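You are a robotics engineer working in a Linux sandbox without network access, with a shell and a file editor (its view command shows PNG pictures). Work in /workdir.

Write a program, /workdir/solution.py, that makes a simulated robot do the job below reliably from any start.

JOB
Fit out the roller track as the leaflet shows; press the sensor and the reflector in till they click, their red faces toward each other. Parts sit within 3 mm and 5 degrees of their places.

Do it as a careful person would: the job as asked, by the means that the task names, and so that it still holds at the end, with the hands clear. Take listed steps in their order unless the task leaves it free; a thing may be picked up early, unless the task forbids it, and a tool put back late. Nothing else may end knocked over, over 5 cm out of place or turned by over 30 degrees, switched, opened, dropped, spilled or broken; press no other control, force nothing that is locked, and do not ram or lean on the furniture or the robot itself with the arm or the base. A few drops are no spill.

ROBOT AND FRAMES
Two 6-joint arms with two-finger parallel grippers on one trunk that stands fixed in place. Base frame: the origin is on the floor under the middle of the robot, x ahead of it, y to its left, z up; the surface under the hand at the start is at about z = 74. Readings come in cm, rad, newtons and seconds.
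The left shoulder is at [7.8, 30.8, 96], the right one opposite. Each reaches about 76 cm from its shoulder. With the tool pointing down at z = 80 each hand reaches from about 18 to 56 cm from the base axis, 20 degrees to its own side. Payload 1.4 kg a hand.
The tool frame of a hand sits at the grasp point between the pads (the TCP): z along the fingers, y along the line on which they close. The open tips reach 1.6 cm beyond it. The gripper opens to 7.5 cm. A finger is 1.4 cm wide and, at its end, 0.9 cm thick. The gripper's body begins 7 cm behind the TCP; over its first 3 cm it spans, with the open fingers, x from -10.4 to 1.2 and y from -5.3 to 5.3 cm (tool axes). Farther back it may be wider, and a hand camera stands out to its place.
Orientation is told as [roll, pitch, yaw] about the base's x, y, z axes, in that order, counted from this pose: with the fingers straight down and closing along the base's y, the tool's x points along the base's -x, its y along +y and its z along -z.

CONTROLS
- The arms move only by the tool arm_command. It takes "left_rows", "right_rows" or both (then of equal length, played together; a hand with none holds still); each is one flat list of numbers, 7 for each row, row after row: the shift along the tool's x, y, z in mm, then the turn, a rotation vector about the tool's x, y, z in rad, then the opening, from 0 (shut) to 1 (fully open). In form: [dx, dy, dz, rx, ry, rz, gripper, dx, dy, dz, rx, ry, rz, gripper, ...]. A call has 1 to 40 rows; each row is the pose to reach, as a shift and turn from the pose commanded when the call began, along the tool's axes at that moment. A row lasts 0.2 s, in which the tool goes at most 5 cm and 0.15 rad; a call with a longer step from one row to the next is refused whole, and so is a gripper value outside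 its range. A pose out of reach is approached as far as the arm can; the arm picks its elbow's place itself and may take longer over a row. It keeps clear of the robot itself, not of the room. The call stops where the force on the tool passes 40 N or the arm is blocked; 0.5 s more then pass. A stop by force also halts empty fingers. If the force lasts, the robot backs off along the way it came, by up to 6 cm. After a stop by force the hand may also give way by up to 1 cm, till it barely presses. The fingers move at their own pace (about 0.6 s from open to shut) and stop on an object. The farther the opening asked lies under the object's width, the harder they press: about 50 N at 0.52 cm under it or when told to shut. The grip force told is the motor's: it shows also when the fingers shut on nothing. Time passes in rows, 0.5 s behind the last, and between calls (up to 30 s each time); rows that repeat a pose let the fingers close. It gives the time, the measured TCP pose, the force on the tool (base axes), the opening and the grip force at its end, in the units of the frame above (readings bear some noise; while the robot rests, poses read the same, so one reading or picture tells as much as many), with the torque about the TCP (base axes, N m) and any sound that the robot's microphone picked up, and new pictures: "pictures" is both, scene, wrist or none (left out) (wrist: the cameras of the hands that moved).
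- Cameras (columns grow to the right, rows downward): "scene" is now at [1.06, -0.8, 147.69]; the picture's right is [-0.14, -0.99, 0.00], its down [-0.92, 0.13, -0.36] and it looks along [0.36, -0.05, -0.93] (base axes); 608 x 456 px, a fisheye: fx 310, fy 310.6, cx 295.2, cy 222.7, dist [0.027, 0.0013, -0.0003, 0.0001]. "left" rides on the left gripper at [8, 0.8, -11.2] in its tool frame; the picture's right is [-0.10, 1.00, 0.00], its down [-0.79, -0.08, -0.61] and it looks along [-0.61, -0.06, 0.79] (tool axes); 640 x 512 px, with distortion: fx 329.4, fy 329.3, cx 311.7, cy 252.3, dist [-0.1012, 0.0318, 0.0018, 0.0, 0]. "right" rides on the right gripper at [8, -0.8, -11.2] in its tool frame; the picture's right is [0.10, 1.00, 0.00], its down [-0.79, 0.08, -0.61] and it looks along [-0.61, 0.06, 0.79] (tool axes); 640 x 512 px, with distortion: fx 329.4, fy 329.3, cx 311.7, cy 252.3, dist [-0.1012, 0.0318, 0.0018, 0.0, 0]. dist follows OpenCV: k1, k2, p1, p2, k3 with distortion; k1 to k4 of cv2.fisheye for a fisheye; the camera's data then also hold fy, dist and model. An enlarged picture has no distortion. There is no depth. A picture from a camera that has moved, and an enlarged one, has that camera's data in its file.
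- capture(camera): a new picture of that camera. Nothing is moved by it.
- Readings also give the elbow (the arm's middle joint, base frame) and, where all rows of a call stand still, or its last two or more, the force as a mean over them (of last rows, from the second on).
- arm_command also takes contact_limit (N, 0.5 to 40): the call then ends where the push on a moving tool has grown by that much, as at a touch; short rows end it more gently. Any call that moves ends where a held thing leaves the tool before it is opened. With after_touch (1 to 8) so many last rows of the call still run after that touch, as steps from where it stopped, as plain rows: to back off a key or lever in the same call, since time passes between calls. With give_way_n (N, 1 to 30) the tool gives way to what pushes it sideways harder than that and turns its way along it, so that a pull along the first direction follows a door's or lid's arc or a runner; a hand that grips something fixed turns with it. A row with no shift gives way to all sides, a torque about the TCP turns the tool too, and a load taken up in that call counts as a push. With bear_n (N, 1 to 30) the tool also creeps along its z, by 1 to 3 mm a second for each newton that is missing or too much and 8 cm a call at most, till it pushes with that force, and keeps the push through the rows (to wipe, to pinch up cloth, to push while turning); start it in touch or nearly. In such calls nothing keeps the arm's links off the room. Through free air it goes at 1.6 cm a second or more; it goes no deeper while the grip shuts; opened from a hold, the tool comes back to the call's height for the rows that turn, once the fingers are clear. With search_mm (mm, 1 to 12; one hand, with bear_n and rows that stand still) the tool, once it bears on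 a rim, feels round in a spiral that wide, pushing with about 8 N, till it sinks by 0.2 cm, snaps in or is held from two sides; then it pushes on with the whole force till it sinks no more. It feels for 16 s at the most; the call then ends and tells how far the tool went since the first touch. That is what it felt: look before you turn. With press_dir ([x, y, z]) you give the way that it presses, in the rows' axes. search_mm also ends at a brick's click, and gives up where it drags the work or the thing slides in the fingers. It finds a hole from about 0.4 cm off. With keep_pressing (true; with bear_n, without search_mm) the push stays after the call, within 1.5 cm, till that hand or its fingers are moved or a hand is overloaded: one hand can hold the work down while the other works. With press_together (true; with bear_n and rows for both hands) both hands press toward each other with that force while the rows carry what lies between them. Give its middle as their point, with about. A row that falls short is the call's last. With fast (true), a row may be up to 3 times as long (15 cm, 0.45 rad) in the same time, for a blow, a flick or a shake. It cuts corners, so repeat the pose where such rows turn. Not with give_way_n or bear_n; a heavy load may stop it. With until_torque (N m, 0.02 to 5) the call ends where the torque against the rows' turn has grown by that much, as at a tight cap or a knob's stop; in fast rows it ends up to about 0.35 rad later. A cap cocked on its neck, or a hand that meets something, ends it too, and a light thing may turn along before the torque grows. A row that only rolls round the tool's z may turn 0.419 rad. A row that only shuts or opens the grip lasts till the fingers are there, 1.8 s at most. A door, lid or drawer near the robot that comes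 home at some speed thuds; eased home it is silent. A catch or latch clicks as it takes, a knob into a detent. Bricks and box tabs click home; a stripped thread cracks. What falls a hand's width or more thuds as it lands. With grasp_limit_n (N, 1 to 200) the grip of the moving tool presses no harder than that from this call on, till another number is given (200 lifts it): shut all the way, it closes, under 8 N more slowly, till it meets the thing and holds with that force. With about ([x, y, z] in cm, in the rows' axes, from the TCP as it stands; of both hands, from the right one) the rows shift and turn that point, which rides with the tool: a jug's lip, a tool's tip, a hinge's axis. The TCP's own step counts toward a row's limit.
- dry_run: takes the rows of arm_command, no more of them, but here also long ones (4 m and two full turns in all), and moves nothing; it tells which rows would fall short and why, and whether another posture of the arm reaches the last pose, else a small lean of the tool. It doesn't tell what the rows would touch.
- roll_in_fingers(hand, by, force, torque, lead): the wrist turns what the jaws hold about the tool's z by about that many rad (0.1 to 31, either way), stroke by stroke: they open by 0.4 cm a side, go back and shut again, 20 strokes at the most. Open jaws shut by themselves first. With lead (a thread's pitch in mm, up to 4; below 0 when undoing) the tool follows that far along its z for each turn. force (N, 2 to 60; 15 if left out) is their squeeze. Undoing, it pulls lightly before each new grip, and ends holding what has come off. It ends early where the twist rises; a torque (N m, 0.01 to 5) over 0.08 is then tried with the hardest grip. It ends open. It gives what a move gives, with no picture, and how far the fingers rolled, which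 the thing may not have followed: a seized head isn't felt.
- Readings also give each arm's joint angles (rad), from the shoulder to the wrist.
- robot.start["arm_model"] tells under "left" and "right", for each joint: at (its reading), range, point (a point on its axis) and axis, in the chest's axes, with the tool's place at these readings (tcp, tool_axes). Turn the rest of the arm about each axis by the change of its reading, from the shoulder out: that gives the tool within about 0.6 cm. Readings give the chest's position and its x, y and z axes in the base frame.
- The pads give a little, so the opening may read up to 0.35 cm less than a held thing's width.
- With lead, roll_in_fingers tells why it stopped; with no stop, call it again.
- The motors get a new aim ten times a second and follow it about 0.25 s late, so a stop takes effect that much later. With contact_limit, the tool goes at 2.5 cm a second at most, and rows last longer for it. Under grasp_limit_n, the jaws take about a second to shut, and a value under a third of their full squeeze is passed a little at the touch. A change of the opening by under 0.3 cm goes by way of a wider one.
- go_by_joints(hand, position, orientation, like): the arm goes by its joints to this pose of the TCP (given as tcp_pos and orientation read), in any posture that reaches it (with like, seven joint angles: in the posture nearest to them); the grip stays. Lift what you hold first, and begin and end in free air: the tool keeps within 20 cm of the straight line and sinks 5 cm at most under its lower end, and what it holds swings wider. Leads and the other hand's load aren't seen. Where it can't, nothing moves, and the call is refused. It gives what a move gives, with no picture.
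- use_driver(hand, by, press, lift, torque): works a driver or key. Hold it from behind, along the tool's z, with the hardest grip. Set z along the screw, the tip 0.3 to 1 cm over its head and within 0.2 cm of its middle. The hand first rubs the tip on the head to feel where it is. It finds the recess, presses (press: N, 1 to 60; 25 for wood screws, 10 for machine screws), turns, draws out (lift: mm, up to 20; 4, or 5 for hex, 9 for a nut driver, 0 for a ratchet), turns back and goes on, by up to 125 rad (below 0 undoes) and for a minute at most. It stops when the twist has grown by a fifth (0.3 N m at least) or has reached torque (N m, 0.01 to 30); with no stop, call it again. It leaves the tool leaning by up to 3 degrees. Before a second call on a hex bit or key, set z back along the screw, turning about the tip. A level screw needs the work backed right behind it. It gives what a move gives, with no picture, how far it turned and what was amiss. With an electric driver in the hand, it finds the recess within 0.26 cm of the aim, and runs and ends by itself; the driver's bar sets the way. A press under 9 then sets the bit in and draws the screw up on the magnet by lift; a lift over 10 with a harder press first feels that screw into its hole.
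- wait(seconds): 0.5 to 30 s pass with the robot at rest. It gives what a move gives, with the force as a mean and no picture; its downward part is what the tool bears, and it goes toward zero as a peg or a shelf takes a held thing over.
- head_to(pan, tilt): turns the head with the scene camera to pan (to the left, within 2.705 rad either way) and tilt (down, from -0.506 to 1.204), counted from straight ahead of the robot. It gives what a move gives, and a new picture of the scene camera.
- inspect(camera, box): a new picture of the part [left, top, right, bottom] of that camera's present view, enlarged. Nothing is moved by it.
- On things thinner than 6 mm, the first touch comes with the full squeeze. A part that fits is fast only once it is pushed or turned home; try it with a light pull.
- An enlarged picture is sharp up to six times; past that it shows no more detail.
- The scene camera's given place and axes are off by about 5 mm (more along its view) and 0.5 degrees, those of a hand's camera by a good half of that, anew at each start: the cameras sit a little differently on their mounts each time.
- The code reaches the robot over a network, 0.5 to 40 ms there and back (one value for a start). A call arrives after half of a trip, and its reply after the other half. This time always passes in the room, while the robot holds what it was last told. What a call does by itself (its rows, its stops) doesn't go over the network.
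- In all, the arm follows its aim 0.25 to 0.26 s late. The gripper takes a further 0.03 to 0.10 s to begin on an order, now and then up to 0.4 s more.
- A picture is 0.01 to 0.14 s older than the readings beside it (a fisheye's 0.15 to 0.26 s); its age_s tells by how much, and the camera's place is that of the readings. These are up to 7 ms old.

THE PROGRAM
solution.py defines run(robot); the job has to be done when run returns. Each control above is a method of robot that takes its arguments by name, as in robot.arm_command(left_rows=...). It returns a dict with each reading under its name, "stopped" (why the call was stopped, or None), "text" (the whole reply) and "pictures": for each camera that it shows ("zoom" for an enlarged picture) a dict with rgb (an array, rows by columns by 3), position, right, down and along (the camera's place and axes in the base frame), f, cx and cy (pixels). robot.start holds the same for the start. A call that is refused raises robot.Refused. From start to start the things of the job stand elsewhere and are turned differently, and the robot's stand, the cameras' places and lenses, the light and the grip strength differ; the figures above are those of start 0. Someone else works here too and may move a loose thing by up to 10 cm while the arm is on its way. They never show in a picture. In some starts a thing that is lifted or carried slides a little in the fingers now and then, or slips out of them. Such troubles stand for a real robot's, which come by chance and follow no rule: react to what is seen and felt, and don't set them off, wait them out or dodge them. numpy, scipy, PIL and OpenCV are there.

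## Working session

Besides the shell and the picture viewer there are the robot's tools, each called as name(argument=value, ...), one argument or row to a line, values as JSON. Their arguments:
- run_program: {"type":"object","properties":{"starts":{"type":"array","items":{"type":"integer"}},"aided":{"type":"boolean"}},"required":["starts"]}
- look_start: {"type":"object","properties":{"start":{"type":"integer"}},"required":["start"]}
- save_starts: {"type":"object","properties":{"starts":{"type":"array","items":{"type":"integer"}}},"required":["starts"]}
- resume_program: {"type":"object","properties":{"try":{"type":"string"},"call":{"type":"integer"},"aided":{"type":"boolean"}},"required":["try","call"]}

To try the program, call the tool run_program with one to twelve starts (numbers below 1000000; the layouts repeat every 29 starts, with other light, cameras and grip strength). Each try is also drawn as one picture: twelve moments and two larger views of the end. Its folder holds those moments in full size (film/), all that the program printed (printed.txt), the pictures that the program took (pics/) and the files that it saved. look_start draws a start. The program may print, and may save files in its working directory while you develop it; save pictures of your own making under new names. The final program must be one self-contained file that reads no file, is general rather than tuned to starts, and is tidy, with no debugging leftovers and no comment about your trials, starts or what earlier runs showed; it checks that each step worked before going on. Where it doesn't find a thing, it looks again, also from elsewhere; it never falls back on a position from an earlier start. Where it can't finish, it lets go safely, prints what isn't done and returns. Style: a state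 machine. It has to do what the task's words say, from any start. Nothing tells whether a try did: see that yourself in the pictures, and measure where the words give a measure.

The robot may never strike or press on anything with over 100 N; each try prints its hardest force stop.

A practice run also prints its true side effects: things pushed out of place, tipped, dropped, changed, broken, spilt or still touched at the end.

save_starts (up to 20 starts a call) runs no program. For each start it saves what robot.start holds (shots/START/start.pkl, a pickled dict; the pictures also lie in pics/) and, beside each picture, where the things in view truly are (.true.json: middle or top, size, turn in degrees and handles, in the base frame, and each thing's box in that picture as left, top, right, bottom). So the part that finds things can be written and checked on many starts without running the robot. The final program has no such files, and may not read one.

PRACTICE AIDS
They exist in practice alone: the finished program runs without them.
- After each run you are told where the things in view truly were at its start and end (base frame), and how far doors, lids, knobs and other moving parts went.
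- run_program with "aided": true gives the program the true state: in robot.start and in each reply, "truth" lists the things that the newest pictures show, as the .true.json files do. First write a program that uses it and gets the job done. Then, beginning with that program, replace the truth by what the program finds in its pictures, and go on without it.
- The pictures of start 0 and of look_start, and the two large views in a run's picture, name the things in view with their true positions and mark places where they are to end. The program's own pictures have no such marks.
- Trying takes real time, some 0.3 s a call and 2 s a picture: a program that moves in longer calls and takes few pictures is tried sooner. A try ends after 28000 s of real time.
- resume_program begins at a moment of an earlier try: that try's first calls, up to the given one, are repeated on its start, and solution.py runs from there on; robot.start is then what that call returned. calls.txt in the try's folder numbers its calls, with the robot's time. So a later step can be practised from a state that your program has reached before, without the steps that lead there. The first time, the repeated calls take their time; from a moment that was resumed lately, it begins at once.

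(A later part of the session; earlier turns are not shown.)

```bash
cd /workdir; cat src/40_arm.py; grep -l "slipped out" runs/*/printed.txt | wc -l; grep -h "left the tool" runs/0[3-4]*/log.txt | cut -c1-260
```

```text
# -------------------------------------------------------------------------------------- arms

FULL_OPENING = 7.5
JOINTS = [0, 1, 3, 4, 5, 6]


class Dropped(Exception):
    """The part has left the fingers."""


def subdivided(postures, count):
    return np.vstack([np.linspace(a, b, count, endpoint=False) for a, b in zip(postures, postures[1:])] + [postures[-1]])


def resampled(postures, efforts, shares):
    """The postures at these shares of the way, given the effort of each step from one to the next."""
    marks = np.r_[0, np.cumsum(efforts + 1e-9)]
    return np.stack([np.interp(shares * marks[-1], marks, column) for column in postures.T], -1)


class Chain:
    """Forward and inverse kinematics of one arm in the base frame, for many postures at once."""

    def __init__(self, start, side):
        model = start["arm_model"][side]
        chest = pose(start["chest position"], Rotation.from_matrix(np.transpose(start["chest axes"])).as_matrix())
        self.zero, self.limits = np.array(model["at"])[JOINTS], np.array(model["range"])[JOINTS].T
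        self.points = place(chest, np.array(model["point"])[JOINTS])
        self.axes = unit(np.array(model["axis"])[JOINTS] @ chest[:3, :3].T)
        self.tool = chest @ pose(model["tcp"], Rotation.from_matrix(np.transpose(model["tool_axes"])).as_matrix())

    def links(self, joints):
        """How each link lies, compared with the posture in which the model is given."""
        spins = turn(((joints - self.zero)[..., None] * self.axes).reshape(-1, 3)).reshape(joints.shape + (3, 3))
        steps = pose(self.points - (spins @ self.points[..., None])[..., 0], spins)
        return list(itertools.accumulate(np.moveaxis(steps, -3, 0), np.matmul))

    def forward(self, joints):
        return self.links(joints)[-1] @ self.tool

    def jacobian(self, joints):
        links = np.array(self.links(joints))
        axes = (links[:, :3, :3] @ self.axes[..., None])[..., 0]
        levers = (links[-1] @ self.tool)[:3, 3] - place(links, self.points[:, None])[:, 0]
        return np.c_[np.cross(axes, levers), axes].T

    def backward(self, goals):
        """Joint angles for the goals, and for each whether it is reached."""
        joints, _ = self.estimate(goals)
        return self.estimate(goals @ inverse(self.forward(joints)) @ goals)

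    def estimate(self, goals):
        """The closed solution: the arm lies in an upright plane, whose points are complex numbers here."""
        hub, normal, pitch_axis, roll_axis = self.points[0], self.axes[1], self.axes[4], self.axes[5]
        outward = np.cross(normal, Z)
        wrist = self.points[5] + roll_axis * (roll_axis @ (self.points[4] - self.points[5]))
        motion = goals @ inverse(self.tool)
        reach = place(motion, wrist[None])[..., 0, :] - hub
        swing = angle_about(Z, wrist - hub, reach)
        back = turn(-np.multiply.outer(swing, Z))
        hand, plane = back @ motion[..., :3, :3], outward + 1j * Z
        tilt = angle_about(normal, np.cross(normal, roll_axis), np.cross(normal, hand @ roll_axis))
        shoulder, elbow, joint = (self.points[1:4] - hub) @ plane
        line = (back @ reach[..., None])[..., 0] @ plane - np.exp(-1j * tilt) * ((wrist - hub) @ plane - joint) - shoulder
        upper, fore = elbow - shoulder, joint - elbow
        cosine = (np.abs(line) ** 2 - abs(upper) ** 2 - abs(fore) ** 2) / (2 * abs(upper * fore))
        bend = np.arccos(np.clip(cosine, -1, 1)) - np.angle(upper / fore)
        lift = np.angle((upper + fore * np.exp(-1j * bend)) / line)
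        hand = turn(-np.multiply.outer(tilt, normal)) @ hand
        lean = angle_about(pitch_axis, roll_axis, hand @ roll_axis)
        roll = angle_about(roll_axis, pitch_axis, turn(-np.multiply.outer(lean, pitch_axis)) @ hand @ pitch_axis)
        joints = self.zero + np.stack([swing * np.sign(self.axes[0, 2]), lift, bend, tilt - lift - bend, lean, roll], -1)
        return (joints + np.pi) % (2 * np.pi) - np.pi, np.abs(cosine) < 1


class Arm:
    """One arm with its gripper and camera, working in the world frame.

    The joints' readings are off by some degrees. These offsets, and the base's place, are
    learnt from pictures of the track. `aim` is the posture commanded, `held` the pose of the
    gripped part in the tool frame.
    """

    ERROR_SPREAD = np.r_[np.array([1.0, 1.2, 1.5, 3.5, 2.0, 2.5]) * DEG, 0.7, 0.7, 0.3, np.full(3, 0.3 * DEG)]
    PLAY = spread(0.12, 0.3)
    PARKED = np.array([-1.6, 0.05, 1.7, 1.35, np.pi / 2, 0.0])

    def __init__(self, robot, side):
        self.robot, self.side, self.chain = robot, side, Chain(robot.start, side)
        self.take_readings(robot.start)
        self.aim, self.opening, self.heard = self.joints, FULL_OPENING, ""
        self.held = None
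        self.mount = inverse(self.chain.forward(self.joints)) @ camera_pose(robot.start["pictures"][side])
        self.mount_spread = levered(spread(0.3, 0.25), -self.mount[:3, 3])
        self.base, self.trim, self.tint, self.sightings = np.eye(4), np.eye(4), (1, 1, 1), []
        self.errors, self.error_spread = np.zeros(12), np.diag(self.ERROR_SPREAD**2)

    def reading(self, name):
        return self.reply[f"{self.side}_{name}"]

    def take_readings(self, reply):
        """The joints' readings are rounded coarsely, so the angles are taken from the tool's pose."""
        self.reply = reply
        tool = pose(self.reading("tcp_pos"), Rotation.from_euler("xyz", self.reading("orientation")).as_matrix() @ TOOL_DOWN)
        self.joints = self.chain.backward(tool)[0]

    @property
    def tool(self):
        return self.tool_at(self.joints)

    @property
    def shoulder(self):
        return place(self.base, self.chain.points)[0]

    def tool_at(self, joints):
        return self.trim @ nudged(self.base, self.errors[6:]) @ self.chain.forward(joints + self.errors[:6])

    def sensitivity(self, joints):
        """How the tool's pose changes with the twelve errors."""
        tool, jacobian = self.chain.forward(joints + self.errors[:6]), self.chain.jacobian(joints + self.errors[:6])
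        carried = np.eye(6)
        carried[:3, 3:] = np.cross(np.eye(3), self.base[:3, :3] @ tool[:3, 3]).T
        return np.c_[np.kron(np.eye(2), self.base[:3, :3]) @ jacobian, carried]

    def doubt(self):
        """Covariance of the tool's present pose."""
        change = self.sensitivity(self.joints)
        return change @ self.error_spread @ change.T + self.PLAY

    def learn(self, tool, covariance):
        """Take in where the tool was seen to be at the present readings."""
        self.trim = np.eye(4)
        self.sightings.append((self.joints, tool, np.linalg.inv(covariance + self.PLAY)))
        for _ in range(3):
            firmness, pull = np.diag(self.ERROR_SPREAD**-2), -self.errors / self.ERROR_SPREAD**2
            for joints, seen, weight in self.sightings:
                change, miss = self.sensitivity(joints), gap(seen, self.tool_at(joints))
                weight = weight / (1 + miss @ weight @ miss / 30)**0.5
                firmness, pull = firmness + change.T @ weight @ change, pull + change.T @ weight @ miss
            self.error_spread = np.linalg.inv(firmness)
            self.errors = self.errors + self.error_spread @ pull

    def anchor(self, tool):
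        """Make the present readings stand for this pose."""
        self.trim = tool @ inverse(self.tool) @ self.trim

    def solve(self, tools):
        """Readings that put the tool at these poses, and how far (rad) they keep from any limit."""
        joints, reached = self.chain.backward(inverse(self.trim @ nudged(self.base, self.errors[6:])) @ tools)
        joints = joints - self.errors[:6]
        below, above = joints - self.chain.limits[0], self.chain.limits[1] - joints
        below[..., 2], above[..., 2] = 0.7 * (below[..., 2] - 0.36), 0.4 * (above[..., 2] - 0.08)
        return joints, np.where(reached, np.minimum(below, above).min(-1), -1.0)

    def play(self, path, **options):
        """Run through a list of postures, one a row. Tells whether the arm got through.

        A nearly straight elbow is moved more slowly, or the hand would stray from its readings.
        """
        path = np.vstack([self.aim, path])
        efforts = np.maximum(1, np.abs(np.diff(4.0 / np.maximum(path[:, 2], 0.3) ** 2)))
        path = resampled(path, efforts, span(0, efforts.sum(), 1)[1:] / efforts.sum())
        for first in range(0, len(path), 40):
            piece = path[first:first + 40]
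            steps = inverse(self.chain.forward(self.aim)) @ self.chain.forward(piece)
            rows = np.c_[10 * steps[:, :3, 3], turn_vector(steps[:, :3, :3]), np.full(len(piece), self.opening / FULL_OPENING)]
            self.take_readings(self.robot.arm_command(**{f"{self.side}_rows": rows.ravel().tolist()}, **options))
            LOG.call(self, piece, {})  # DEV
            self.heard += " ".join(re.findall("heard:.*", self.reply["text"]))
            halted = bool(self.reply["stopped"]) or "out of reach" in self.reply["text"]
            self.aim = self.joints if halted else piece[-1]
            if self.held is not None and self.reading("width") < 0.25:
                self.held = None
                raise Dropped
            if halted:
                return False
        return True

    def path(self, postures, pace=1.0):
        """Rows through the postures, by the joints, easing in and out."""
        fine = subdivided(postures, 24)
        tools = self.chain.forward(fine)
        steps = gap(tools[1:], tools[:-1])
        efforts = np.max([np.linalg.norm(steps[:, :3], axis=1) / 4.2, np.linalg.norm(steps[:, 3:], axis=1) / 0.125,
                          np.abs(np.diff(fine, axis=0)).max(1) / 0.15], axis=0)
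        rows = np.arange(int(efforts.sum() / pace) + 3)
        speeds = np.minimum(3, np.minimum(rows, rows[::-1]) + 1)
        return resampled(fine, efforts, np.cumsum(speeds) / speeds.sum())

    def aims(self, steps):
        """Postures that lie by these small steps (world axes) from the one commanded."""
        return self.solve(nudged(self.tool_at(self.aim), steps))[0]

    def shift(self, step, pace=0.6):
        """Move the command along a straight line, by at most `pace` a row."""
        count = int(max(np.linalg.norm(step[:3]), 12 * np.linalg.norm(step[3:])) / pace) + 1
        return self.play(self.aims(np.outer(np.arange(1, count + 1) / count, step)))

    def glide(self, tool, pace=0.6):
        return self.shift(gap(tool, self.tool), pace)

    def rise(self, height, pace=0.4):
        return self.shift(np.r_[height * Z, 0, 0, 0], pace)

    def lag(self):
        """The step from where the tool is to where it is told to be."""
        return gap(self.tool_at(self.aim), self.tool)

    def lower(self, tool, stride=0.25, way=Z):
        """Go down to a pose by short steps, each of which also mends the sideways error.

        The joints stick and slip, so this is more exact than corrections at rest.
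        Tells whether the tool got there or is held up.
        """
        for _ in range(30):
            miss = gap(tool, self.tool)
            ahead = -miss[:3] @ way
            if ahead < 0.12:
                return True
            step = 0.6 * miss
            step[:3] += way * (0.6 * ahead - min(ahead, stride))
            if self.lag()[:3] @ way < -0.75 or not self.shift(step, stride / 5):
                break
        return False

    def wiggle(self, radius, turns=5):
        """Circle round in a widening spiral and back to the middle."""
        share = np.arange(1, 7 * turns + 5) / (7 * turns)
        angles, radii = 2 * np.pi * turns * share, radius * np.interp(share, [0, 1, share[-1]], [0.2, 1, 0])
        return self.play(self.aims(np.c_[radii * np.cos(angles), radii * np.sin(angles), np.zeros((len(share), 4))]))

    def swivel(self, point, angle):
        """Turn to and fro about an upright axis through a point, by up to this angle."""
        share = np.arange(1, 41) / 40
        turns = np.outer(angle * np.sin(6 * np.pi * share) * np.interp(share, [0, 0.4, 0.6, 1], [0.3, 1, 1, 0.1]), Z)
        return self.play(self.aims(np.c_[np.cross(turns, self.tool[:3, 3] - point), turns]))

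    def set_opening(self, width, rows=4, **options):
        self.opening = float(np.clip(width, 0, FULL_OPENING))
        self.play([self.aim] * rows, **options)

    def look(self):
        picture = self.robot.capture(camera=self.side)["pictures"][self.side]
        return View(picture, self.tool @ self.mount, self.tint)

    def hand(self):
        """The gripper, as something that blocks the sight."""
        return self.tool, finger_solids(self.reading("width")) + [PALM]

    def find_mount(self, view):
        """Refine the camera's place on the gripper from the outline of the open fingers."""
        fingers = Shape(finger_solids(self.reading("width"), 3), step=0.15)
        view.camera = self.mount
        view.nearness = view.void.copy()
        view.nearness[int(view.centre[1] + 0.2 * view.f):] = 9
        found = fit_widely(view, fingers, np.eye(4), self.mount_spread)
        if found.edges > 0.3:
            self.mount = inverse(found.pose) @ self.mount
            self.mount_spread = found.covariance + spread(0.03, 0.05)
        LOG.fit("mount", view, fingers, found)  # DEV
        view.camera = self.tool @ self.mount


17
  c46 l n26  at[-0.14 4.95 5.56] lag[-27.19 49.23 20.60] w0.00 F[0 1 0] stopped in row 1 (left hand): the held thing left the tool; the commanded pose is now the measured one
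  c281 l n3  at[-3.72 18.45 5.14] lag[-0.02 1.79 1.56] w0.03 F[1 0 0] stopped in row 1 (left hand): the held thing left the tool; the commanded pose is now the measured one
  c363 l n30  at[10.12 13.53 12.74] lag[-54.33 47.18 12.80] w0.00 F[-2 1 1] stopped in row 1 (left hand): the held thing left the tool; the commanded pose is now the measured one
  c393 l n28  at[10.64 17.06 12.37] lag[-54.94 43.76 13.22] w0.00 F[-0 -1 1] stopped in row 2 (left hand): the held thing left the tool; the commanded pose is now the measured one
  c502 r n17  at[-0.47 -28.50 8.58] lag[-43.49 -19.52 17.21] w0.00 F[-0 -0 -0] stopped in row 2 (right hand): the held thing left the tool; the commanded pose is now the measured one
  c312 l n21  at[14.03 29.45 7.90] lag[-14.21 -16.15 5.37] w0.00 F[-8 -0 1] stopped in row 10 (left hand): the held thing left the tool; the commanded pose is now the measured one
  c163 l n22  at[9.28 25.61 10.15] lag[-9.65 -36.31 3.29] w0.02 F[1 1 0] stopped in row 10 (left hand): the held thing left the tool; the commanded pose is now the measured one
  c312 l n26  at[11.53 19.65 8.71] lag[-41.40 32.74 16.92] w0.00 F[-0 0 -2] stopped in row 1 (left hand): the held thing left the tool; the commanded pose is now the measured one
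  c202 l n15  at[5.30 32.23 8.23] lag[-5.55 -18.93 3.64] w0.00 F[5 0 0] stopped in row 9 (left hand): the held thing left the tool; the commanded pose is now the measured one
  c526 r n17  at[-0.48 -28.60 8.55] lag[-43.51 -19.40 16.99] w0.00 F[-3 0 -0] stopped in row 2 (right hand): the held thing left the tool; the commanded pose is now the measured one
  c222 l n15  at[-4.49 35.69 4.97] lag[-33.42 14.09 20.89] w0.00 F[-0 1 1] stopped in row 1 (left hand): the held thing left the tool; the commanded pose is now the measured one
  c313 l n16  at[-6.05 23.36 10.70] lag[-39.62 29.34 14.97] w0.01 F[1 0 1] stopped in row 2 (left hand): the held thing left the tool; the commanded pose is now the measured one
  c258 l n28  at[1.60 23.33 10.61] lag[-47.30 29.49 15.18] w0.01 F[-1 -0 -1] stopped in row 1 (left hand): the held thing left the tool; the commanded pose is now the measured one
  c200 l n3  at[-4.58 35.78 5.57] lag[-0.09 -0.13 1.02] w0.00 F[-0 0 1] stopped in row 3 (left hand): the held thing left the tool; the commanded pose is now the measured one
  c248 l n11  at[-13.28 47.62 8.64] lag[-24.95 7.98 16.89] w0.00 F[0 0 0] heard: thud, thud / stopped in row 2 (left hand): the held thing left the tool; the commanded pose is now the measured one
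  c240 l n22  at[14.37 29.31 9.82] lag[-14.90 -28.01 3.59] w0.00 F[-10 -0 -0] stopped in row 11 (left hand): the held thing left the tool; the commanded pose is now the measured one
```

```bash
cd /workdir; grep -n "survey " runs/049_start214/log.txt | grep " f[0-9]" | sed -e 's/sid \[[^]]*\] m[0-9.]*;//g; s/end \[[^]]*\] m[0-9.]*;//g; s/ref \[[^]]*\] m[0-9.]*;*//g; s/sen \[[^]]*\] m[0-9.]*;*//g' | cut -c1-200; sed -n 392,470p runs/049_start214/log.txt | grep -v "^  c" | cut -c1-200
```

```text
8:  f003 survey bra [-4.2 30.9 1.7] m0.81;  bra [-2.0 21.4 1.1] m0.78;  ste [-4.2 35.7 1.7] m0.76; ste [21.8 24.8 1.1] m0.69; ste [-13.0 47.8 1.1] m0.68;  ste [7.9 22.1 1.9] m0.60;   ste [-2.1 2.7 1.9
384:  f086 survey   ste [8.3 36.3 1.7] m0.75; ste [21.8 24.8 1.1] m0.68;   
389:  f088 survey   ste [8.3 36.3 1.7] m0.75; ste [21.8 24.8 1.1] m0.68;   
393:  f090 survey   ste [8.3 36.3 1.7] m0.75; ste [21.8 24.8 1.1] m0.68;   
397:  f092 survey   ste [8.3 36.3 1.7] m0.75; ste [21.8 24.8 1.1] m0.68;   
400:  f094 survey   ste [8.3 36.3 1.7] m0.75; ste [21.8 24.8 1.1] m0.68;   
403:  f096 survey   ste [8.3 36.3 1.7] m0.75; ste [21.8 24.8 1.1] m0.68;   
407:  f098 survey   ste [8.3 36.3 1.7] m0.75; ste [21.8 24.8 1.1] m0.68;   
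410:  f100 survey   ste [8.3 36.3 1.7] m0.75; ste [21.8 24.8 1.1] m0.68;   
414:  f102 survey   ste [8.3 36.3 1.7] m0.75; ste [21.8 24.8 1.1] m0.68;   
418:  f104 survey   ste [8.3 36.3 1.7] m0.75; ste [21.8 24.8 1.1] m0.68;   
422:  f106 survey   ste [8.3 36.3 1.7] m0.75; ste [21.8 24.8 1.1] m0.68;   
425:  f108 survey   ste [8.3 36.3 1.7] m0.75; ste [21.8 24.8 1.1] m0.68;   
428:  f110 survey   ste [8.3 36.3 1.7] m0.75; ste [21.8 24.8 1.1] m0.68;   
432:  f112 survey   ste [8.3 36.3 1.7] m0.75; ste [21.8 24.8 1.1] m0.68;   
435:  f114 survey   ste [8.3 36.3 1.7] m0.75; ste [21.8 24.8 1.1] m0.68;   
438:  f116 survey   ste [8.3 36.3 1.7] m0.75; ste [21.8 24.8 1.1] m0.68;   
441:  f118 survey   ste [8.3 36.3 1.7] m0.75; ste [21.8 24.8 1.1] m0.68;   
444:  f120 survey   ste [8.3 36.3 1.7] m0.75; ste [21.8 24.8 1.1] m0.68;   
447:  f122 survey   ste [8.3 36.3 1.7] m0.75; ste [21.8 24.8 1.1] m0.68;   
468:  f129 survey  ste [6.3 31.1 1.7] m0.78;  ste [21.8 24.8 1.1] m0.69;   
473:  f131 survey  ste [6.3 31.1 1.7] m0.78;  ste [21.8 24.8 1.1] m0.69;   
476:  f133 survey  ste [6.3 31.1 1.7] m0.78;  ste [21.8 24.8 1.1] m0.69;   
479:  f135 survey  ste [6.3 31.1 1.7] m0.78;  ste [21.8 24.8 1.1] m0.69;   
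482:  f137 survey  ste [6.3 31.1 1.7] m0.78;  ste [21.8 24.8 1.1] m0.69;   
485:  f139 survey  ste [6.3 31.1 1.7] m0.78;  ste [21.8 24.8 1.1] m0.69;   
489:  f141 survey  ste [6.3 31.1 1.7] m0.78;  ste [21.8 24.8 1.1] m0.69;   
493:  f143 survey  ste [6.3 31.1 1.7] m0.78;  ste [21.8 24.8 1.1] m0.69;   
496:  f145 survey  ste [6.3 31.1 1.7] m0.78;  ste [21.8 24.8 1.1] m0.69;   
499:  f147 survey  ste [6.3 31.1 1.7] m0.78;  ste [21.8 24.8 1.1] m0.69;   
502:  f149 survey  ste [6.3 31.1 1.7] m0.78;  ste [21.8 24.8 1.1] m0.69;   
505:  f151 survey  ste [6.3 31.1 1.7] m0.78;  ste [21.8 24.8 1.1] m0.69;   
508:  f153 survey  ste [6.3 31.1 1.7] m0.78;  ste [21.8 24.8 1.1] m0.69;   
511:  f155 survey  ste [6.3 31.1 1.7] m0.78;  ste [21.8 24.8 1.1] m0.69;   
514:  f157 survey  ste [6.3 31.1 1.7] m0.78;  ste [21.8 24.8 1.1] m0.69;   
518:  f159 survey  ste [6.3 31.1 1.7] m0.78;  ste [21.8 24.8 1.1] m0.69;   
521:  f161 survey  ste [6.3 31.1 1.7] m0.78;  ste [21.8 24.8 1.1] m0.69;    ste [-0.1 -2.9 6.3] m0.40
744:  f211 survey      ste [-1.0 -10.4 6.4] m0.38
853:  f244 survey     
858:  f246 survey     
862:  f248 survey     
865:  f250 survey     
868:  f252 survey     
872:  f254 survey     
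875:  f256 survey     
878:  f258 survey     
881:  f260 survey     
884:  f262 survey     
888:  f264 survey     
892:  f266 survey     
896:  f268 survey     
899:  f270 survey     
902:  f272 survey     
906:  f274 survey     
910:  f276 survey      ste [0.2 -2.9 6.5] m0.39
998:  f301 survey     
1003:  f303 survey     
1006:  f305 survey     
1010:  f307 survey      ste [0.1 12.5 6.1] m0.45
  f089 locate e0.77 p1.00 s0.49 at[0.06 0.02 -0.05][0.1 0.0 -0.0] sd[0.005 0.007 0.014]
  f090 survey sid [4.0 -25.9 1.0] m0.79; sid [12.7 -33.2 0.9] m0.77; ste [8.3 36.3 1.7] m0.75; ste [21.8 24.8 1.1] m0.68; end [10.0 -38.5 5.0] m0.65; ref [10.4 -44.9 2.9] m0.67; sen [10.3 -20.6 2.6] m
  f091 locate e0.74 p1.00 s0.44 at[0.02 -0.00 -0.15][0.1 0.2 -0.2] sd[0.007 0.008 0.013]
  f092 survey sid [4.0 -25.9 1.0] m0.79; sid [12.7 -33.2 0.9] m0.77; ste [8.3 36.3 1.7] m0.75; ste [21.8 24.8 1.1] m0.68; end [10.0 -38.5 5.0] m0.65; ref [10.4 -44.9 2.9] m0.67; sen [10.3 -20.6 2.6] m
  f093 locate e0.76 p1.00 s0.44 at[0.05 -0.07 -0.09][-0.0 0.0 -0.1] sd[0.006 0.008 0.014]
  f094 survey sid [4.0 -25.9 1.0] m0.79; sid [12.7 -33.2 0.9] m0.77; ste [8.3 36.3 1.7] m0.75; ste [21.8 24.8 1.1] m0.68; end [10.0 -38.5 5.0] m0.65; ref [10.4 -44.9 2.9] m0.67; sen [10.3 -20.6 2.6] m
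  f095 locate e0.67 p1.00 s0.31 at[0.12 0.13 -0.14][0.1 -0.3 0.0] sd[0.020 0.008 0.057]
  f096 survey sid [4.0 -25.9 1.0] m0.79; sid [12.7 -33.2 0.9] m0.77; ste [8.3 36.3 1.7] m0.75; ste [21.8 24.8 1.1] m0.68; end [10.0 -38.5 5.0] m0.65; ref [10.4 -44.9 2.9] m0.67; sen [10.3 -20.6 2.6] m
  f097 locate e0.69 p1.00 s0.09 at[0.09 0.02 -0.13][-0.1 -0.3 0.0] sd[0.082 0.014 0.203]
  f098 survey sid [4.0 -25.9 1.0] m0.79; sid [12.7 -33.2 0.9] m0.77; ste [8.3 36.3 1.7] m0.75; ste [21.8 24.8 1.1] m0.68; end [10.0 -38.5 5.0] m0.65; ref [10.4 -44.9 2.9] m0.67; sen [10.3 -20.6 2.6] m
  f099 locate e0.71 p1.00 s0.23 at[0.06 -0.13 -0.23][-0.3 -0.2 -0.2] sd[0.021 0.008 0.057]
  f100 survey sid [4.0 -25.9 1.0] m0.79; sid [12.7 -33.2 0.9] m0.77; ste [8.3 36.3 1.7] m0.75; ste [21.8 24.8 1.1] m0.68; end [10.0 -38.5 5.0] m0.65; ref [10.4 -44.9 2.9] m0.67; sen [10.3 -20.6 2.6] m
  f101 locate e0.73 p1.00 s0.44 at[0.08 -0.08 -0.05][0.0 0.0 -0.2] sd[0.006 0.008 0.012]
  f102 survey sid [4.0 -25.9 1.0] m0.79; sid [12.7 -33.2 0.9] m0.77; ste [8.3 36.3 1.7] m0.75; ste [21.8 24.8 1.1] m0.68; end [10.0 -38.5 5.0] m0.65; ref [10.4 -44.9 2.9] m0.67; sen [10.3 -20.6 2.6] m
  f103 locate e0.80 p1.00 s0.11 at[-0.10 0.02 -0.36][-0.2 0.0 -0.0] sd[0.064 0.009 0.256]
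  f104 survey sid [4.0 -25.9 1.0] m0.79; sid [12.7 -33.2 0.9] m0.77; ste [8.3 36.3 1.7] m0.75; ste [21.8 24.8 1.1] m0.68; end [10.0 -38.5 5.0] m0.65; ref [10.4 -44.9 2.9] m0.67; sen [10.3 -20.6 2.6] m
  f105 locate e0.75 p1.00 s0.45 at[0.10 0.03 -0.04][0.1 -0.1 -0.1] sd[0.008 0.008 0.016]
  f106 survey sid [4.0 -25.9 1.0] m0.79; sid [12.7 -33.2 0.9] m0.77; ste [8.3 36.3 1.7] m0.75; ste [21.8 24.8 1.1] m0.68; end [10.0 -38.5 5.0] m0.65; ref [10.4 -44.9 2.9] m0.67; sen [10.3 -20.6 2.6] m
  f107 locate e0.74 p1.00 s0.36 at[0.19 0.19 -0.06][0.2 -0.2 0.1] sd[0.010 0.007 0.017]
  f108 survey sid [4.0 -25.9 1.0] m0.79; sid [12.7 -33.2 0.9] m0.77; ste [8.3 36.3 1.7] m0.75; ste [21.8 24.8 1.1] m0.68; end [10.0 -38.5 5.0] m0.65; ref [10.4 -44.9 2.9] m0.67; sen [10.3 -20.6 2.6] m
  f109 locate e0.76 p1.00 s0.45 at[0.01 0.01 -0.04][0.0 0.1 -0.1] sd[0.007 0.007 0.013]
  f110 survey sid [4.0 -25.9 1.0] m0.79; sid [12.7 -33.2 0.9] m0.77; ste [8.3 36.3 1.7] m0.75; ste [21.8 24.8 1.1] m0.68; end [10.0 -38.5 5.0] m0.65; ref [10.4 -44.9 2.9] m0.67; sen [10.3 -20.6 2.6] m
  f111 locate e0.78 p1.00 s0.28 at[0.07 -0.05 -0.10][-0.1 -0.1 -0.1] sd[0.014 0.012 0.029]
  f112 survey sid [4.0 -25.9 1.0] m0.79; sid [12.7 -33.2 0.9] m0.77; ste [8.3 36.3 1.7] m0.75; ste [21.8 24.8 1.1] m0.68; end [10.0 -38.5 5.0] m0.65; ref [10.4 -44.9 2.9] m0.67; sen [10.3 -20.6 2.6] m
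  f113 locate e0.72 p1.00 s0.22 at[0.26 -0.30 -0.20][-0.4 -0.2 -0.4] sd[0.024 0.008 0.064]
  f114 survey sid [4.0 -25.9 1.0] m0.79; sid [12.7 -33.2 0.9] m0.77; ste [8.3 36.3 1.7] m0.75; ste [21.8 24.8 1.1] m0.68; end [10.0 -38.5 5.0] m0.65; ref [10.4 -44.9 2.9] m0.67; sen [10.3 -20.6 2.6] m
  f115 locate e0.00 p0.00 s0.00 at[0.00 0.00 0.00][0.0 0.0 0.0] sd[0.401 0.234 0.433]
  f116 survey sid [4.0 -25.9 1.0] m0.79; sid [12.7 -33.2 0.9] m0.77; ste [8.3 36.3 1.7] m0.75; ste [21.8 24.8 1.1] m0.68; end [10.0 -38.5 5.0] m0.65; ref [10.4 -44.9 2.9] m0.67; sen [10.3 -20.6 2.6] m
  f117 locate e0.79 p1.00 s0.25 at[0.05 0.00 -0.04][-0.1 -0.1 -0.0] sd[0.018 0.012 0.032]
  f118 survey sid [4.0 -25.9 1.0] m0.79; sid [12.7 -33.2 0.9] m0.77; ste [8.3 36.3 1.7] m0.75; ste [21.8 24.8 1.1] m0.68; end [10.0 -38.5 5.0] m0.65; ref [10.4 -44.9 2.9] m0.67; sen [10.3 -20.6 2.6] m
  f119 locate e0.70 p1.00 s0.25 at[0.16 -0.25 -0.21][-0.1 -0.1 -0.3] sd[0.026 0.010 0.051]
  f120 survey sid [4.0 -25.9 1.0] m0.79; sid [12.7 -33.2 0.9] m0.77; ste [8.3 36.3 1.7] m0.75; ste [21.8 24.8 1.1] m0.68; end [10.0 -38.5 5.0] m0.65; ref [10.4 -44.9 2.9] m0.67; sen [10.3 -20.6 2.6] m
  f121 locate e0.66 p1.00 s0.17 at[0.17 -0.26 -0.20][-0.4 -0.4 -0.1] sd[0.069 0.019 0.207]
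  f122 survey sid [4.0 -25.9 1.0] m0.79; sid [12.7 -33.2 0.9] m0.77; ste [8.3 36.3 1.7] m0.75; ste [21.8 24.8 1.1] m0.68; end [10.0 -38.5 5.0] m0.65; ref [10.4 -44.9 2.9] m0.67; sen [10.3 -20.6 2.6] m
== choose call 301 t 700 real 1111
  MOVE steel roller left from [8.3 36.3 1.7] to [0.0 1.3 4.5] cost 4.7 tilt 22/22 spin 0 pad [0.0 0.0] depth 1.25 gap 1.30/0.50
== approach call 301 t 700 real 1112
  f123 locate e0.69 p1.00 s0.17 at[0.00 0.07 -0.03][0.0 -0.2 -0.1] sd[0.056 0.013 0.089]
  f124 part steel roller e0.55 p0.98 s1.00 at[8.34 36.28 1.65][0.0 -0.0 89.9] sd[0.014 0.038 0.050]
== grasp call 304 t 713 real 1124
  f125 locate e0.61 p1.00 s0.16 at[-0.02 -0.03 0.00][0.0 0.0 -0.0] sd[0.049 0.012 0.074]
  f126 part steel roller e0.11 p0.63 s1.00 at[6.90 36.42 1.66][-0.0 0.0 84.8] sd[0.055 0.072 0.058]
== seek call 306 t 716 real 1129
  # PRECAUTION ('seek', <lib.Part object at 0x7f47b5c17c40>)
  f127 locate e0.68 p1.00 s0.34 at[-0.02 -0.01 -0.06][0.1 -0.3 -0.2] sd[0.019 0.007 0.050]
  f128 part steel roller e0.14 p0.72 s1.00 at[6.73 35.81 1.65][0.0 0.0 90.1] sd[0.040 0.068 0.059]
  # SETBACK the steel roller is not where it was seen
== survey call 309 t 724 real 1139
  f129 survey sid [3.9 -25.9 1.0] m0.79; ste [6.3 31.1 1.7] m0.78; sid [12.7 -33.2 1.0] m0.76; ste [21.8 24.8 1.1] m0.69; end [10.0 -38.5 5.0] m0.65; ref [10.4 -44.9 2.9] m0.67; sen [10.3 -20.6 2.6] m
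== calibrate call 319 t 732 real 1189
== look_around call 319 t 732 real 1189
```

```bash
cd /workdir; cat src/50_bench.py
```

```text
# ------------------------------------------------------------------------ parts and the bench

SURE = 0.29


class Kind:
    """A sort of part. Its frame has the world's axes when it sits in its place.

    entry: how far above its place it is just clear of the track. twins: turns that leave the part
    as it is. holds: ways to grip it, each (tool x, tool z, width, pad points with their costs, depths);
    a pad point lies `depth` beyond the TCP. berths: its poses in the holder strip.
    """

    def __init__(self, name, shape, paint, places, entry, twins, holds, berths=()):
        self.name, self.shape, self.paint, self.entry = name, shape, paint, entry
        self.places, self.berths = [pose(at) for at in places], berths
        self.twins = pose(axes=turn(np.array(twins) * DEG))
        self.rolls, self.clicks = name.endswith("roller"), name in ("sensor", "reflector")
        self.body = shape.solids[0].corners
        self.middle = self.body.mean(0)
        self.radius = np.linalg.norm(shape.corners - self.middle, axis=1).max()
        self.cloud = shape.points[::max(1, len(shape.points) // 300)]
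        self.rests = [np.eye(3)] if self.rolls else self.stable_attitudes()
        self.grips, self.widths, grip_costs = (np.array(column) for column in zip(*self.list_grips(holds)))
        # A pick is a turn of the part's frame and a grip. A roller may be taken from any side.
        spins = np.array([0, -7, 7, -14, 14, -20, 20, -26, 26, -32, 32] if self.rolls else [0])
        self.turns = (self.twins[:, None] @ pose(axes=turn(np.outer(spins * DEG, X)))).reshape(-1, 4, 4)
        self.pick_costs = np.add.outer(np.tile((spins / 8) ** 2, len(twins)), grip_costs)
        picks = np.transpose(np.unravel_index(np.argsort(self.pick_costs, axis=None), self.pick_costs.shape))
        self.batches = np.split(picks, [n for n in (200, 600, 1600, 4000, 9000) if n < len(picks)])

    def stable_attitudes(self):
        """The ways it can lie on a level surface; the first is upright."""
        hull, rests = ConvexHull(self.shape.corners), [np.eye(3)]
        for plane in hull.equations[np.argsort(hull.equations[:, 3] + hull.equations[:, :3] @ self.middle)[::-1]]:
            down, height = plane[:3], -(plane[:3] @ self.middle + plane[3])
            known = max(-(rest @ twin[:3, :3] @ down)[2] for rest in rests for twin in self.twins) > 0.99
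            if not known and height < 2.5 and (hull.equations @ np.r_[self.middle + height * down, 1]).max() < 1e-6:
                rests.append(Rotation.align_vectors([-Z], [down])[0].as_matrix())
        return rests

    def list_grips(self, holds):
        for forward, down, width, pads, depths in holds:
            upright = np.c_[forward, np.cross(down, forward), down]
            for (rank, pad), depth, pitch in itertools.product(pads, depths, span(-60, 60, 7.5) * DEG):
                grip = pose(pad, upright @ turn(Y * pitch)) @ pose(-Z * depth)
                bite = (TIP - depth) * np.cos(pitch) + 0.65 * abs(np.sin(pitch))
                # Seen level and edge-on, the reflector's distance is hard to judge.
                edge_on = (self.clicks and width < 1.5) * ramp(abs(unit(place(grip, HAND_EYE)[0] - self.middle)[2]), 0.35, 0.14)
                if bite > 0.05 and not self.shape.holds(place(grip, finger_points(width + 0.3) + 0.35 * Z)).any():
                    yield grip, width, rank + 7 * max(0.85 - bite, 0) ** 2 + 0.8 * (depth - depths[0]) + (pitch / 0.52) ** 2 + 8 * edge_on
        # As a last resort the corners of the fingertips pinch a roller's axle.
        for pitch in span(7.5, 37.5, 7.5) * DEG if self.rolls else ():
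            yield pose((4.38, 0, -0.3), TOOL_DOWN @ turn(Y * pitch)) @ pose((-0.7, 0, -TIP)), 0.6, 14 + (pitch / 0.4) ** 2

    def settled(self, frame):
        """The twin of a pose that has the part's z uppermost."""
        if self.rolls:
            side = unit(np.cross(Z, frame[:3, 0]))
            return pose(frame[:3, 3], np.c_[frame[:3, 0], side, np.cross(frame[:3, 0], side)])
        return max(frame @ self.twins, key=lambda twin: round(twin[2, 2], 3))

    def offset(self, frame, goal, eye=None):
        """How far the farthest corner of the part is from where it would be at the goal; given an eye, across its sight."""
        misses = place(self.settled(frame) @ self.twins, self.body) - place(goal, self.body)
        if eye is not None:
            misses = np.cross(misses, unit(eye - place(goal, self.body)))
        return np.linalg.norm(misses, axis=-1).max(1).min()

    def sits(self, found, seat, view):
        """Whether a fit shows the part in this seat."""
        return found.merit > SURE and self.offset(found.pose, seat) < 0.55 and self.offset(found.pose, seat, view.eye) < 0.32

    def level(self, frame):
        """The nearest attitude in which the part rests on a level surface."""
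        ups = np.array([rest[2] for rest in self.rests]) @ self.twins[:, :3, :3] @ frame[:3, :3].T
        up = max(ups.reshape(-1, 3), key=lambda up: up[2])
        return Rotation.align_vectors([Z], [up])[0].as_matrix() @ frame[:3, :3]

    def lying(self, attitude, spots):
        """Poses with this attitude and the part's middle over spots on its support."""
        lift = -place(pose(axes=attitude), self.shape.corners)[:, 2].min()
        return pose(spots + Z * lift - attitude @ self.middle * (1, 1, 0), attitude)


TIP, HAND_EYE = 1.65, np.array([[8.0, 0.0, -11.2]])
FINGER_STEPS = [((0.55, TIP), (-0.65, 0.7), 0.88), ((-1.2, 0.55), (-3.15, 0.85), 1.0),
                ((-2.95, -1.2), (-5.05, 0.85), 1.8), ((-4.7, -2.95), (-7.87, 0.85), 2.2), ((-7.0, -4.7), (-10.4, 0.85), 2.2)]


@functools.lru_cache(maxsize=None)
def finger_points(width):
    """Points on the undersides and edges of the space that the fingers take up, in the tool frame."""
    rows = []
    for (top, bottom), ends, thickness in FINGER_STEPS:
        sides, step = np.array([0, thickness]) + width / 2, 0.45 - 0.2 * min(bottom, 0)
        rows += [lattice(span(*ends, step), span(*sides, step - 0.02), [bottom]), lattice(ends, sides, span(top, bottom, step))]
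    points = np.unique(np.vstack(rows).round(3), axis=0)
    return np.vstack([points, points * (1, -1, 1)])


BODY_POINTS = np.vstack([lattice(span(-10.4, 1.2, 1.5), span(-5.3, 5.3, 1.5), [-7.0]),
                         lattice([-10.4, -6.5, -2.6, 1.2], span(-5.3, 5.3, 1.8), [-8.5, -10.0]),
                         lattice(span(6.2, 9.8, 1.2), span(-2.4, 2.4, 1.6), [-10.3, -12.0, -14.0]),
                         lattice(span(1.0, 5.0, 1.4), [-2.0, 0.0, 2.0], [-11.5])]
                        + [ring((-4.4, 0, z), 3.8, count=12) for z in span(-11, -23, 2)])

HALF_TURNS = [(0, 0, 0), (0, 0, 180), (0, 180, 0), (180, 0, 0)]
ROLLER_WIDTH = 2.2
ROLLER_HOLDS = [(-X, -Z, ROLLER_WIDTH, [(0.8 * abs(x), (x, 0, 0)) for x in span(-3.3, 3.3, 0.83)], (0.8, 0.95, 1.1, 1.25, 1.4, 1.55, 1.75))]
ROLLER_PLACES = [(0, y, 4.47) for y in NOTCHES]
BRAKE = Kind("brake roller", roller_shape("red"), "red", [ROLLER_PLACES[k] for k in (5, 2)], 1.35, HALF_TURNS[:2], ROLLER_HOLDS)
STEEL = Kind("steel roller", roller_shape("steel"), "steel", [ROLLER_PLACES[k] for k in (6, 4, 3, 1, 0)], 1.35, HALF_TURNS[:2], ROLLER_HOLDS)
GUIDE = Kind("side guide", guide_shape(), "yellow", [(x, 1.3, RAIL_TOP + 0.9) for x in (5.2, -5.2)], 1.2, HALF_TURNS,
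             [(-Y, -Z, 1.6, [(0, (0, -3.2, 0)), (0.2, (0, -4.2, 0)), (0.8, (0, -5.4, 0)), (2.5, (0, -7, 0))], (1.05, 1.2, 1.35, 1.6))])
STOP = Kind("end stop", stop_shape(), "orange", [(0, STOP_SLOT, 5.75)], 2.75, HALF_TURNS[:2],
            [(-X, -Z, 0.8, [(0.5 * abs(x), (x, 0, 1.6)) for x in (0, -1.5, 1.5, -3, 3)], (0.0, 0.7, 1.3))])
# The sensor and the reflector are also gripped from their sides, for when they have toppled.
SENSOR_HOLDS = [(way, -Z, 1.95, [(2.5 * abs(x) + 2 * (z - 2) ** 2, x * way + z * Z) for x in (0, -0.55, 0.55) for z in (2.0, 2.4, 2.8)], (0.6, 0.9, 1.2, 1.5))
                for way in (X, -X, Y, -Y)]
SENSOR_HOLDS += [(way, down, 1.95, [(1 + (z - 2) ** 2, z * Z) for z in (2.0, 2.4, 2.8)], (0.9, 1.1, 1.3, 1.5))
                 for way in (Z, -Z) for down in (X, -X, Y, -Y)]
SENSOR = Kind("sensor", sensor_shape(), "blue", [(-SOCKET_X, SOCKET_Y, POST_TOP)], 1.05, HALF_TURNS[:1], SENSOR_HOLDS,
              [pose(SENSOR_HOLDER, turn(Z * yaw * DEG)) for yaw in (0, 90, 180, 270)])
REFLECTOR_HOLDS = [(way, -Z, width, [(2 * abs(x) + 2 * (z - 2.5) ** 2, x * way + z * Z) for x in shifts for z in (2.5, 3.2)], (0.3, 0.7, 1.15, 1.5, 1.8))
                   for way, width, shifts in ((X, 2.96, [0]), (-X, 2.96, [0]), (Y, 1.05, [0, -0.9, 0.9]), (-Y, 1.05, [0, -0.9, 0.9]))]
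REFLECTOR_HOLDS += [(way, down, width, [(1 + (z - 2.2) ** 2, z * Z - shift * down) for z in (2.2, 2.9)], (0.9, 1.05, 1.2, 1.35, 1.5, 1.7))
                    for way in (Z, -Z) for down, width, shift in ((X, 2.96, 0.3), (-X, 2.96, 0.3), (Y, 1.05, 0), (-Y, 1.05, 0))]
REFLECTOR = Kind("reflector", reflector_shape(), "white", [(SOCKET_X, SOCKET_Y, POST_TOP)], 1.0, HALF_TURNS[:1], REFLECTOR_HOLDS,
                 [pose(REFLECTOR_HOLDER, turn(Z * yaw * DEG)) for yaw in (0, 180)])
KINDS = [BRAKE, STEEL, GUIDE, STOP, SENSOR, REFLECTOR]


class Part:
    """A part on the bench. `seat` is its place in the track, once it sits there."""

    def __init__(self, kind, frame, merit):
        self.kind, self.pose, self.merit, self.seat = kind, kind.settled(frame), merit, None
        self.face_known = kind is not REFLECTOR

    @property
    def middle(self):
        return place(self.pose, self.kind.middle[None])[0]

    @property
    def thing(self):
        return self.pose, self.kind.shape.solids

    @property
    def toppled(self):
        return bool(self.kind.clicks and self.pose[2, 2] < 0.8)

    @property
    def in_track(self):
        x, y, _ = place(self.pose, self.kind.cloud).T
        return bool(((np.abs(x) < 5.3) & (np.abs(y) < 15.3)).any())

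    def overlaps(self, other):
        cores = [place(inverse(b.pose) @ a.pose, (a.kind.cloud + a.kind.middle) / 2) for a, b in ((self, other), (other, self))]
        return other.kind.shape.holds(cores[0]).mean() + self.kind.shape.holds(cores[1]).mean() > 0.05

    def covers(self, other, eye):
        """Whether, seen from the eye, this part lies mostly over the other."""
        beyond = place(self.pose, self.kind.cloud + self.kind.middle) + self.pose[:3, 3] - eye
        return other.kind.shape.solids[0].hides(local(other.pose, eye), local(other.pose, beyond)).mean() > 0.5

    def tell_face(self, view):
        """The reflector's front and back have one outline; see which of them is red."""
        both = self.pose @ pose(axes=turn([0 * Z, np.pi * Z]))
        scores = [paint_match(view, self.kind.shape, frame) for frame in both]
        if not self.face_known and abs(scores[0] - scores[1]) > 0.14:
            self.pose, self.face_known = both[np.argmax(scores)], True


class Relief:
    """The height of everything on the bench, on a grid."""

    CELL, ORIGIN, SIZE = 0.1, np.array([-36.0, -76.0]), (860, 1570)

    def __init__(self, things, under=None):
        self.heights = np.zeros(self.SIZE, np.float32) if under is None else under.heights.copy()
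        self.grown = {0: self.heights}
        for frame, solids in things:
            for solid in solids:
                cells = (place(frame, solid.corners)[:, :2] - self.ORIGIN) / self.CELL
                (a, b), (c, d) = np.clip([np.floor(cells.min(0)), np.ceil(cells.max(0)) + 1], 0, self.SIZE).astype(int)
                points = lattice(np.arange(a, c), np.arange(b, d), [0])[:, :2] * self.CELL + self.ORIGIN
                normals = solid.normals @ frame[:3, :3].T
                rise = np.where(np.abs(normals[:, 2]) < 1e-6, 1e-6, normals[:, 2])
                levels = (normals @ frame[:3, 3] - solid.offsets + 0.01 - points @ normals[:, :2].T) / rise
                top, bottom = levels[:, rise > 0].min(1), levels[:, rise < 0].max(1)
                window = self.heights[a:c, b:d]
                np.maximum(window, np.where(top > bottom, top, 0).reshape(window.shape), out=window)

    def widened(self, margin):
        """The greatest height within about `margin` around each cell."""
        if margin not in self.grown:
            cells = round(margin / self.CELL)
            square = round(0.4 * cells)
            heights = cv2.dilate(self.heights, np.ones((2 * square + 1,) * 2, np.uint8))
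            self.grown[margin] = cv2.dilate(heights, cv2.getStructuringElement(cv2.MORPH_CROSS, (3, 3)), iterations=cells - square)
        return self.grown[margin]

    def under(self, points, margin=0.0):
        return sample(self.widened(margin), ((points[..., :2] - self.ORIGIN) / self.CELL)[..., ::-1], cv2.INTER_NEAREST)

    def clearance(self, frames, points, margin):
        """For each frame, the least height of its points over the relief."""
        if not frames.size:
            return np.zeros(0)
        rows = (pose(np.r_[-self.ORIGIN, 0]) @ frames.reshape(-1, 4, 4) / self.CELL).astype(np.float32)
        x, y, z = (rows[:, k].copy() @ np.c_[points, np.ones(len(points))].T.astype(np.float32) for k in range(3))
        return (z * self.CELL - cv2.remap(self.widened(margin), y, x, cv2.INTER_NEAREST)).min(1).reshape(frames.shape[:-2])


@functools.lru_cache(maxsize=1)
def fitted_track(seats):
    """The fixtures together with the bodies of seated parts, given as pairs of kind and position."""
    return Shape(FIXTURES.solids + [Solid(kind.body + at, smooth=kind.rolls) for kind, at in seats], step=0.4)


class Bench:
    """What is known to stand on the bench."""

    def __init__(self, leaflet, base):
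        self.parts, self.leaflet, self.shoulders = [], leaflet, (base, SHOULDERS)
        self.fixed = Relief([(np.eye(4), FIXTURES.solids + PIN_BULK + PALLET + NEXT_BENCH_AND_WALL), (leaflet, LEAFLET_BULK), self.shoulders])

    def loose(self, kind=None):
        return [part for part in self.parts if part.seat is None and kind in (None, part.kind)]

    def open_places(self, kind):
        return [goal for goal in kind.places if not any(goal is part.seat for part in self.parts)]

    def missing(self, kind):
        return len(kind.places) - sum(part.kind is kind for part in self.parts)

    def things(self, *but):
        return [part.thing for part in self.parts if part not in but]

    def blockers(self, *but):
        return self.things(*but) + [(np.eye(4), TRACK_BULK), (self.leaflet, LEAFLET.solids), self.shoulders]

    def relief(self, *but):
        return Relief(self.things(*but), self.fixed)

    def landmarks(self):
        return fitted_track(tuple((part.kind, tuple(part.seat[:3, 3])) for part in self.parts if part.seat is not None))

    def explain(self, view):
        shapes = [(np.eye(4), shape) for shape in (self.landmarks(), SEAMS, BENCH_TOP)] + [(self.leaflet, LEAFLET)]
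        return view.explain(shapes, [place(self.leaflet, LEAFLET.corners), PALLET[0].corners])

    def supports(self, view, kind, fallen):
        """Sets of spots in view on which a part may lie. One that has fallen may also bridge the rails or lie on the rollers."""
        spots = lattice(span(BENCH_X[0] + 0.5, BENCH_X[1], 0.3), span(BENCH_Y[0] + 0.5, BENCH_Y[1], 0.3), [0])
        spots = spots[view.shows(spots + Z, slack=np.inf)]
        heights = self.relief(*self.loose()).under(spots, 0.4)
        spots[:, 2] = np.where((heights > 0.9) & (np.abs(spots[:, 1]) > 20) & (spots[:, 1] < 50), 0.6, heights)
        on_top = spots[(np.abs(spots[:, 0]) < 6) & (np.abs(spots[:, 1]) < 16)] * (1, 1, 0) + Z * (RAIL_TOP - 0.3)
        return [spots[heights < 1.9]] + [on_top] * bool(fallen and (kind.radius > 4 or self.parts != self.loose()))

    def find(self, view, kind, fallen=False):
        """All that looks like a part of this kind in the view, the likeliest first."""
        circle = 2 * np.pi / (1 + (len(kind.twins) > 1 and not (fallen and kind is STOP)))
        yaws = turn(np.outer(span(0, circle, min(0.26, 0.55 / kind.radius))[:-1], Z))
        painted = np.maximum(view.paint(kind.paint), view.paint("glass") * kind.clicks)
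        found = []
        for spots, rest in itertools.product(self.supports(view, kind, fallen), kind.rests if fallen or kind.clicks else kind.rests[:1]):
            heights = place(kind.lying(rest, np.zeros(3)), kind.body)[:, 2]
            likely = spots[sample(painted, view.project(spots + Z * heights.max())[0]) > 0.65]
            for start in search(view, kind.shape, likely + Z * heights.mean(), yaws @ rest, 8 + 5 * len(kind.places), kind.middle):
                result = fit(view, kind.shape, start, resting_spread(kind, start, 0.4, 5, fallen), (5, 4, 3, 2, 2))
                found.append(Part(kind, result.pose, result.merit))
        found = distinct([part for part in found if not self.printed(part)], 0.07)[:3 + len(kind.places)]
        for part in found:
            result = fit_either(view, kind.shape, self.beliefs(part, view.eye), 800)
            part.pose, part.merit = kind.settled(result.pose), result.merit
            part.tell_face(view)
            self.rest(part, view.eye)
        return distinct(found, 0.1)

    def printed(self, part):
        """Whether the part would lie within the leaflet, and so is only one of its pictures."""
        depth, side, _ = local(self.leaflet, part.middle)
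        return depth > -0.3 and abs(side) < 21

    def beliefs(self, part, eye):
        """How a part may lie: level on what is under it, if that is flat, or else askew."""
        kind, sight = part.kind, eye - part.middle
        attitude = kind.level(part.pose)
        level = pose(part.middle - attitude @ kind.middle, attitude)
        points = place(level, np.vstack([kind.shape.corners, kind.shape.points]))
        soles = points[points[:, 2] < points[:, 2].min() + 0.05]
        beliefs = [(part.pose, resting_spread(kind, part.pose, 0.4, 4, askew=True))]
        for height in np.unique(self.fixed.under(soles).round(1))[::-1]:
            rise = height - soles[0, 2]
            if abs(rise) < 0.75 and np.mean(self.fixed.under(soles + sight / sight[2] * rise) > height - 0.1) > 0.45:
                return [(pose(sight / sight[2] * rise) @ level, spread([0.4, 0.4, 0.06], [0.5, 0.5, 4]))] + beliefs
        return beliefs

    def rest(self, part, eye):
        """If the part seems a little in or over its support, move it along the line of sight."""
        points = place(part.pose, np.vstack([part.kind.shape.corners, part.kind.shape.points]))
        depths = self.fixed.under(points) - points[:, 2]
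        depth, sight = depths[depths < 0.35].max(initial=-1), eye - part.middle
        if depth > -0.25:
            part.pose = pose(sight / sight[2] * depth) @ part.pose


def fit_part(view, kind, beliefs, tries=2400, held=False):
    """Fit a part from close by.

    The reflector's white turns dark in the hand's shadow, and glare bleaches the sensor's top.
    A guide's long edges fit anywhere along it, so its holes are sought.
    """
    view.least_paint = 0.7 * (kind is REFLECTOR or (kind is SENSOR and held))
    found = fit_either(view, kind.shape, beliefs, tries)
    if kind is GUIDE:
        slides = np.outer(span(-10.5, 10.5, 0.1), found.pose[:3, 1])
        top, darkness = 0.9 * np.sign(local(found.pose, view.eye)[2]), 0
        for hole in GUIDE_HOLES:
            core, rim = (place(found.pose, ring(hole + top * Z, radius, count=8)) + slides[:, None] for radius in (0.15, 0.55))
            inside, outside = (sample(view.tones, view.project(points)[0])[..., 0] for points in (core, rim))
            darkness += np.maximum(1 - inside.mean(1) / (outside.min(1) + 1), 0) * view.shows(rim).all(1)
        if darkness.max() > darkness[len(slides) // 2] + 0.15:
            slid = fit_widely(view, kind.shape, pose(slides[darkness.argmax()]) @ found.pose, beliefs[0][1], tries)
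            return slid if slid.merit > 0.9 * found.merit else found
    return found


def distinct(parts, least):
    """The parts with some merit, the likeliest first, without those that overlap a likelier one."""
    kept = []
    for part in sorted(parts, key=lambda part: -part.merit * min(part.kind.radius, 5) ** 0.3):
        if part.merit > least and not any(part.overlaps(other) for other in kept):
            kept.append(part)
    return kept


def resting_spread(kind, frame, shift, degrees, askew=False):
    """The doubt about a part that rests on something, given the doubt about its place and heading."""
    slope, height = (8, 0.5) if askew else (4, 0.3) if kind.rolls else (1.5, 0.15)
    if kind.rolls:
        return spread([shift, shift, height], [1, slope, degrees], kind.settled(frame)[:3, :3])
    return spread([shift, shift, height], [slope, slope, degrees])
```

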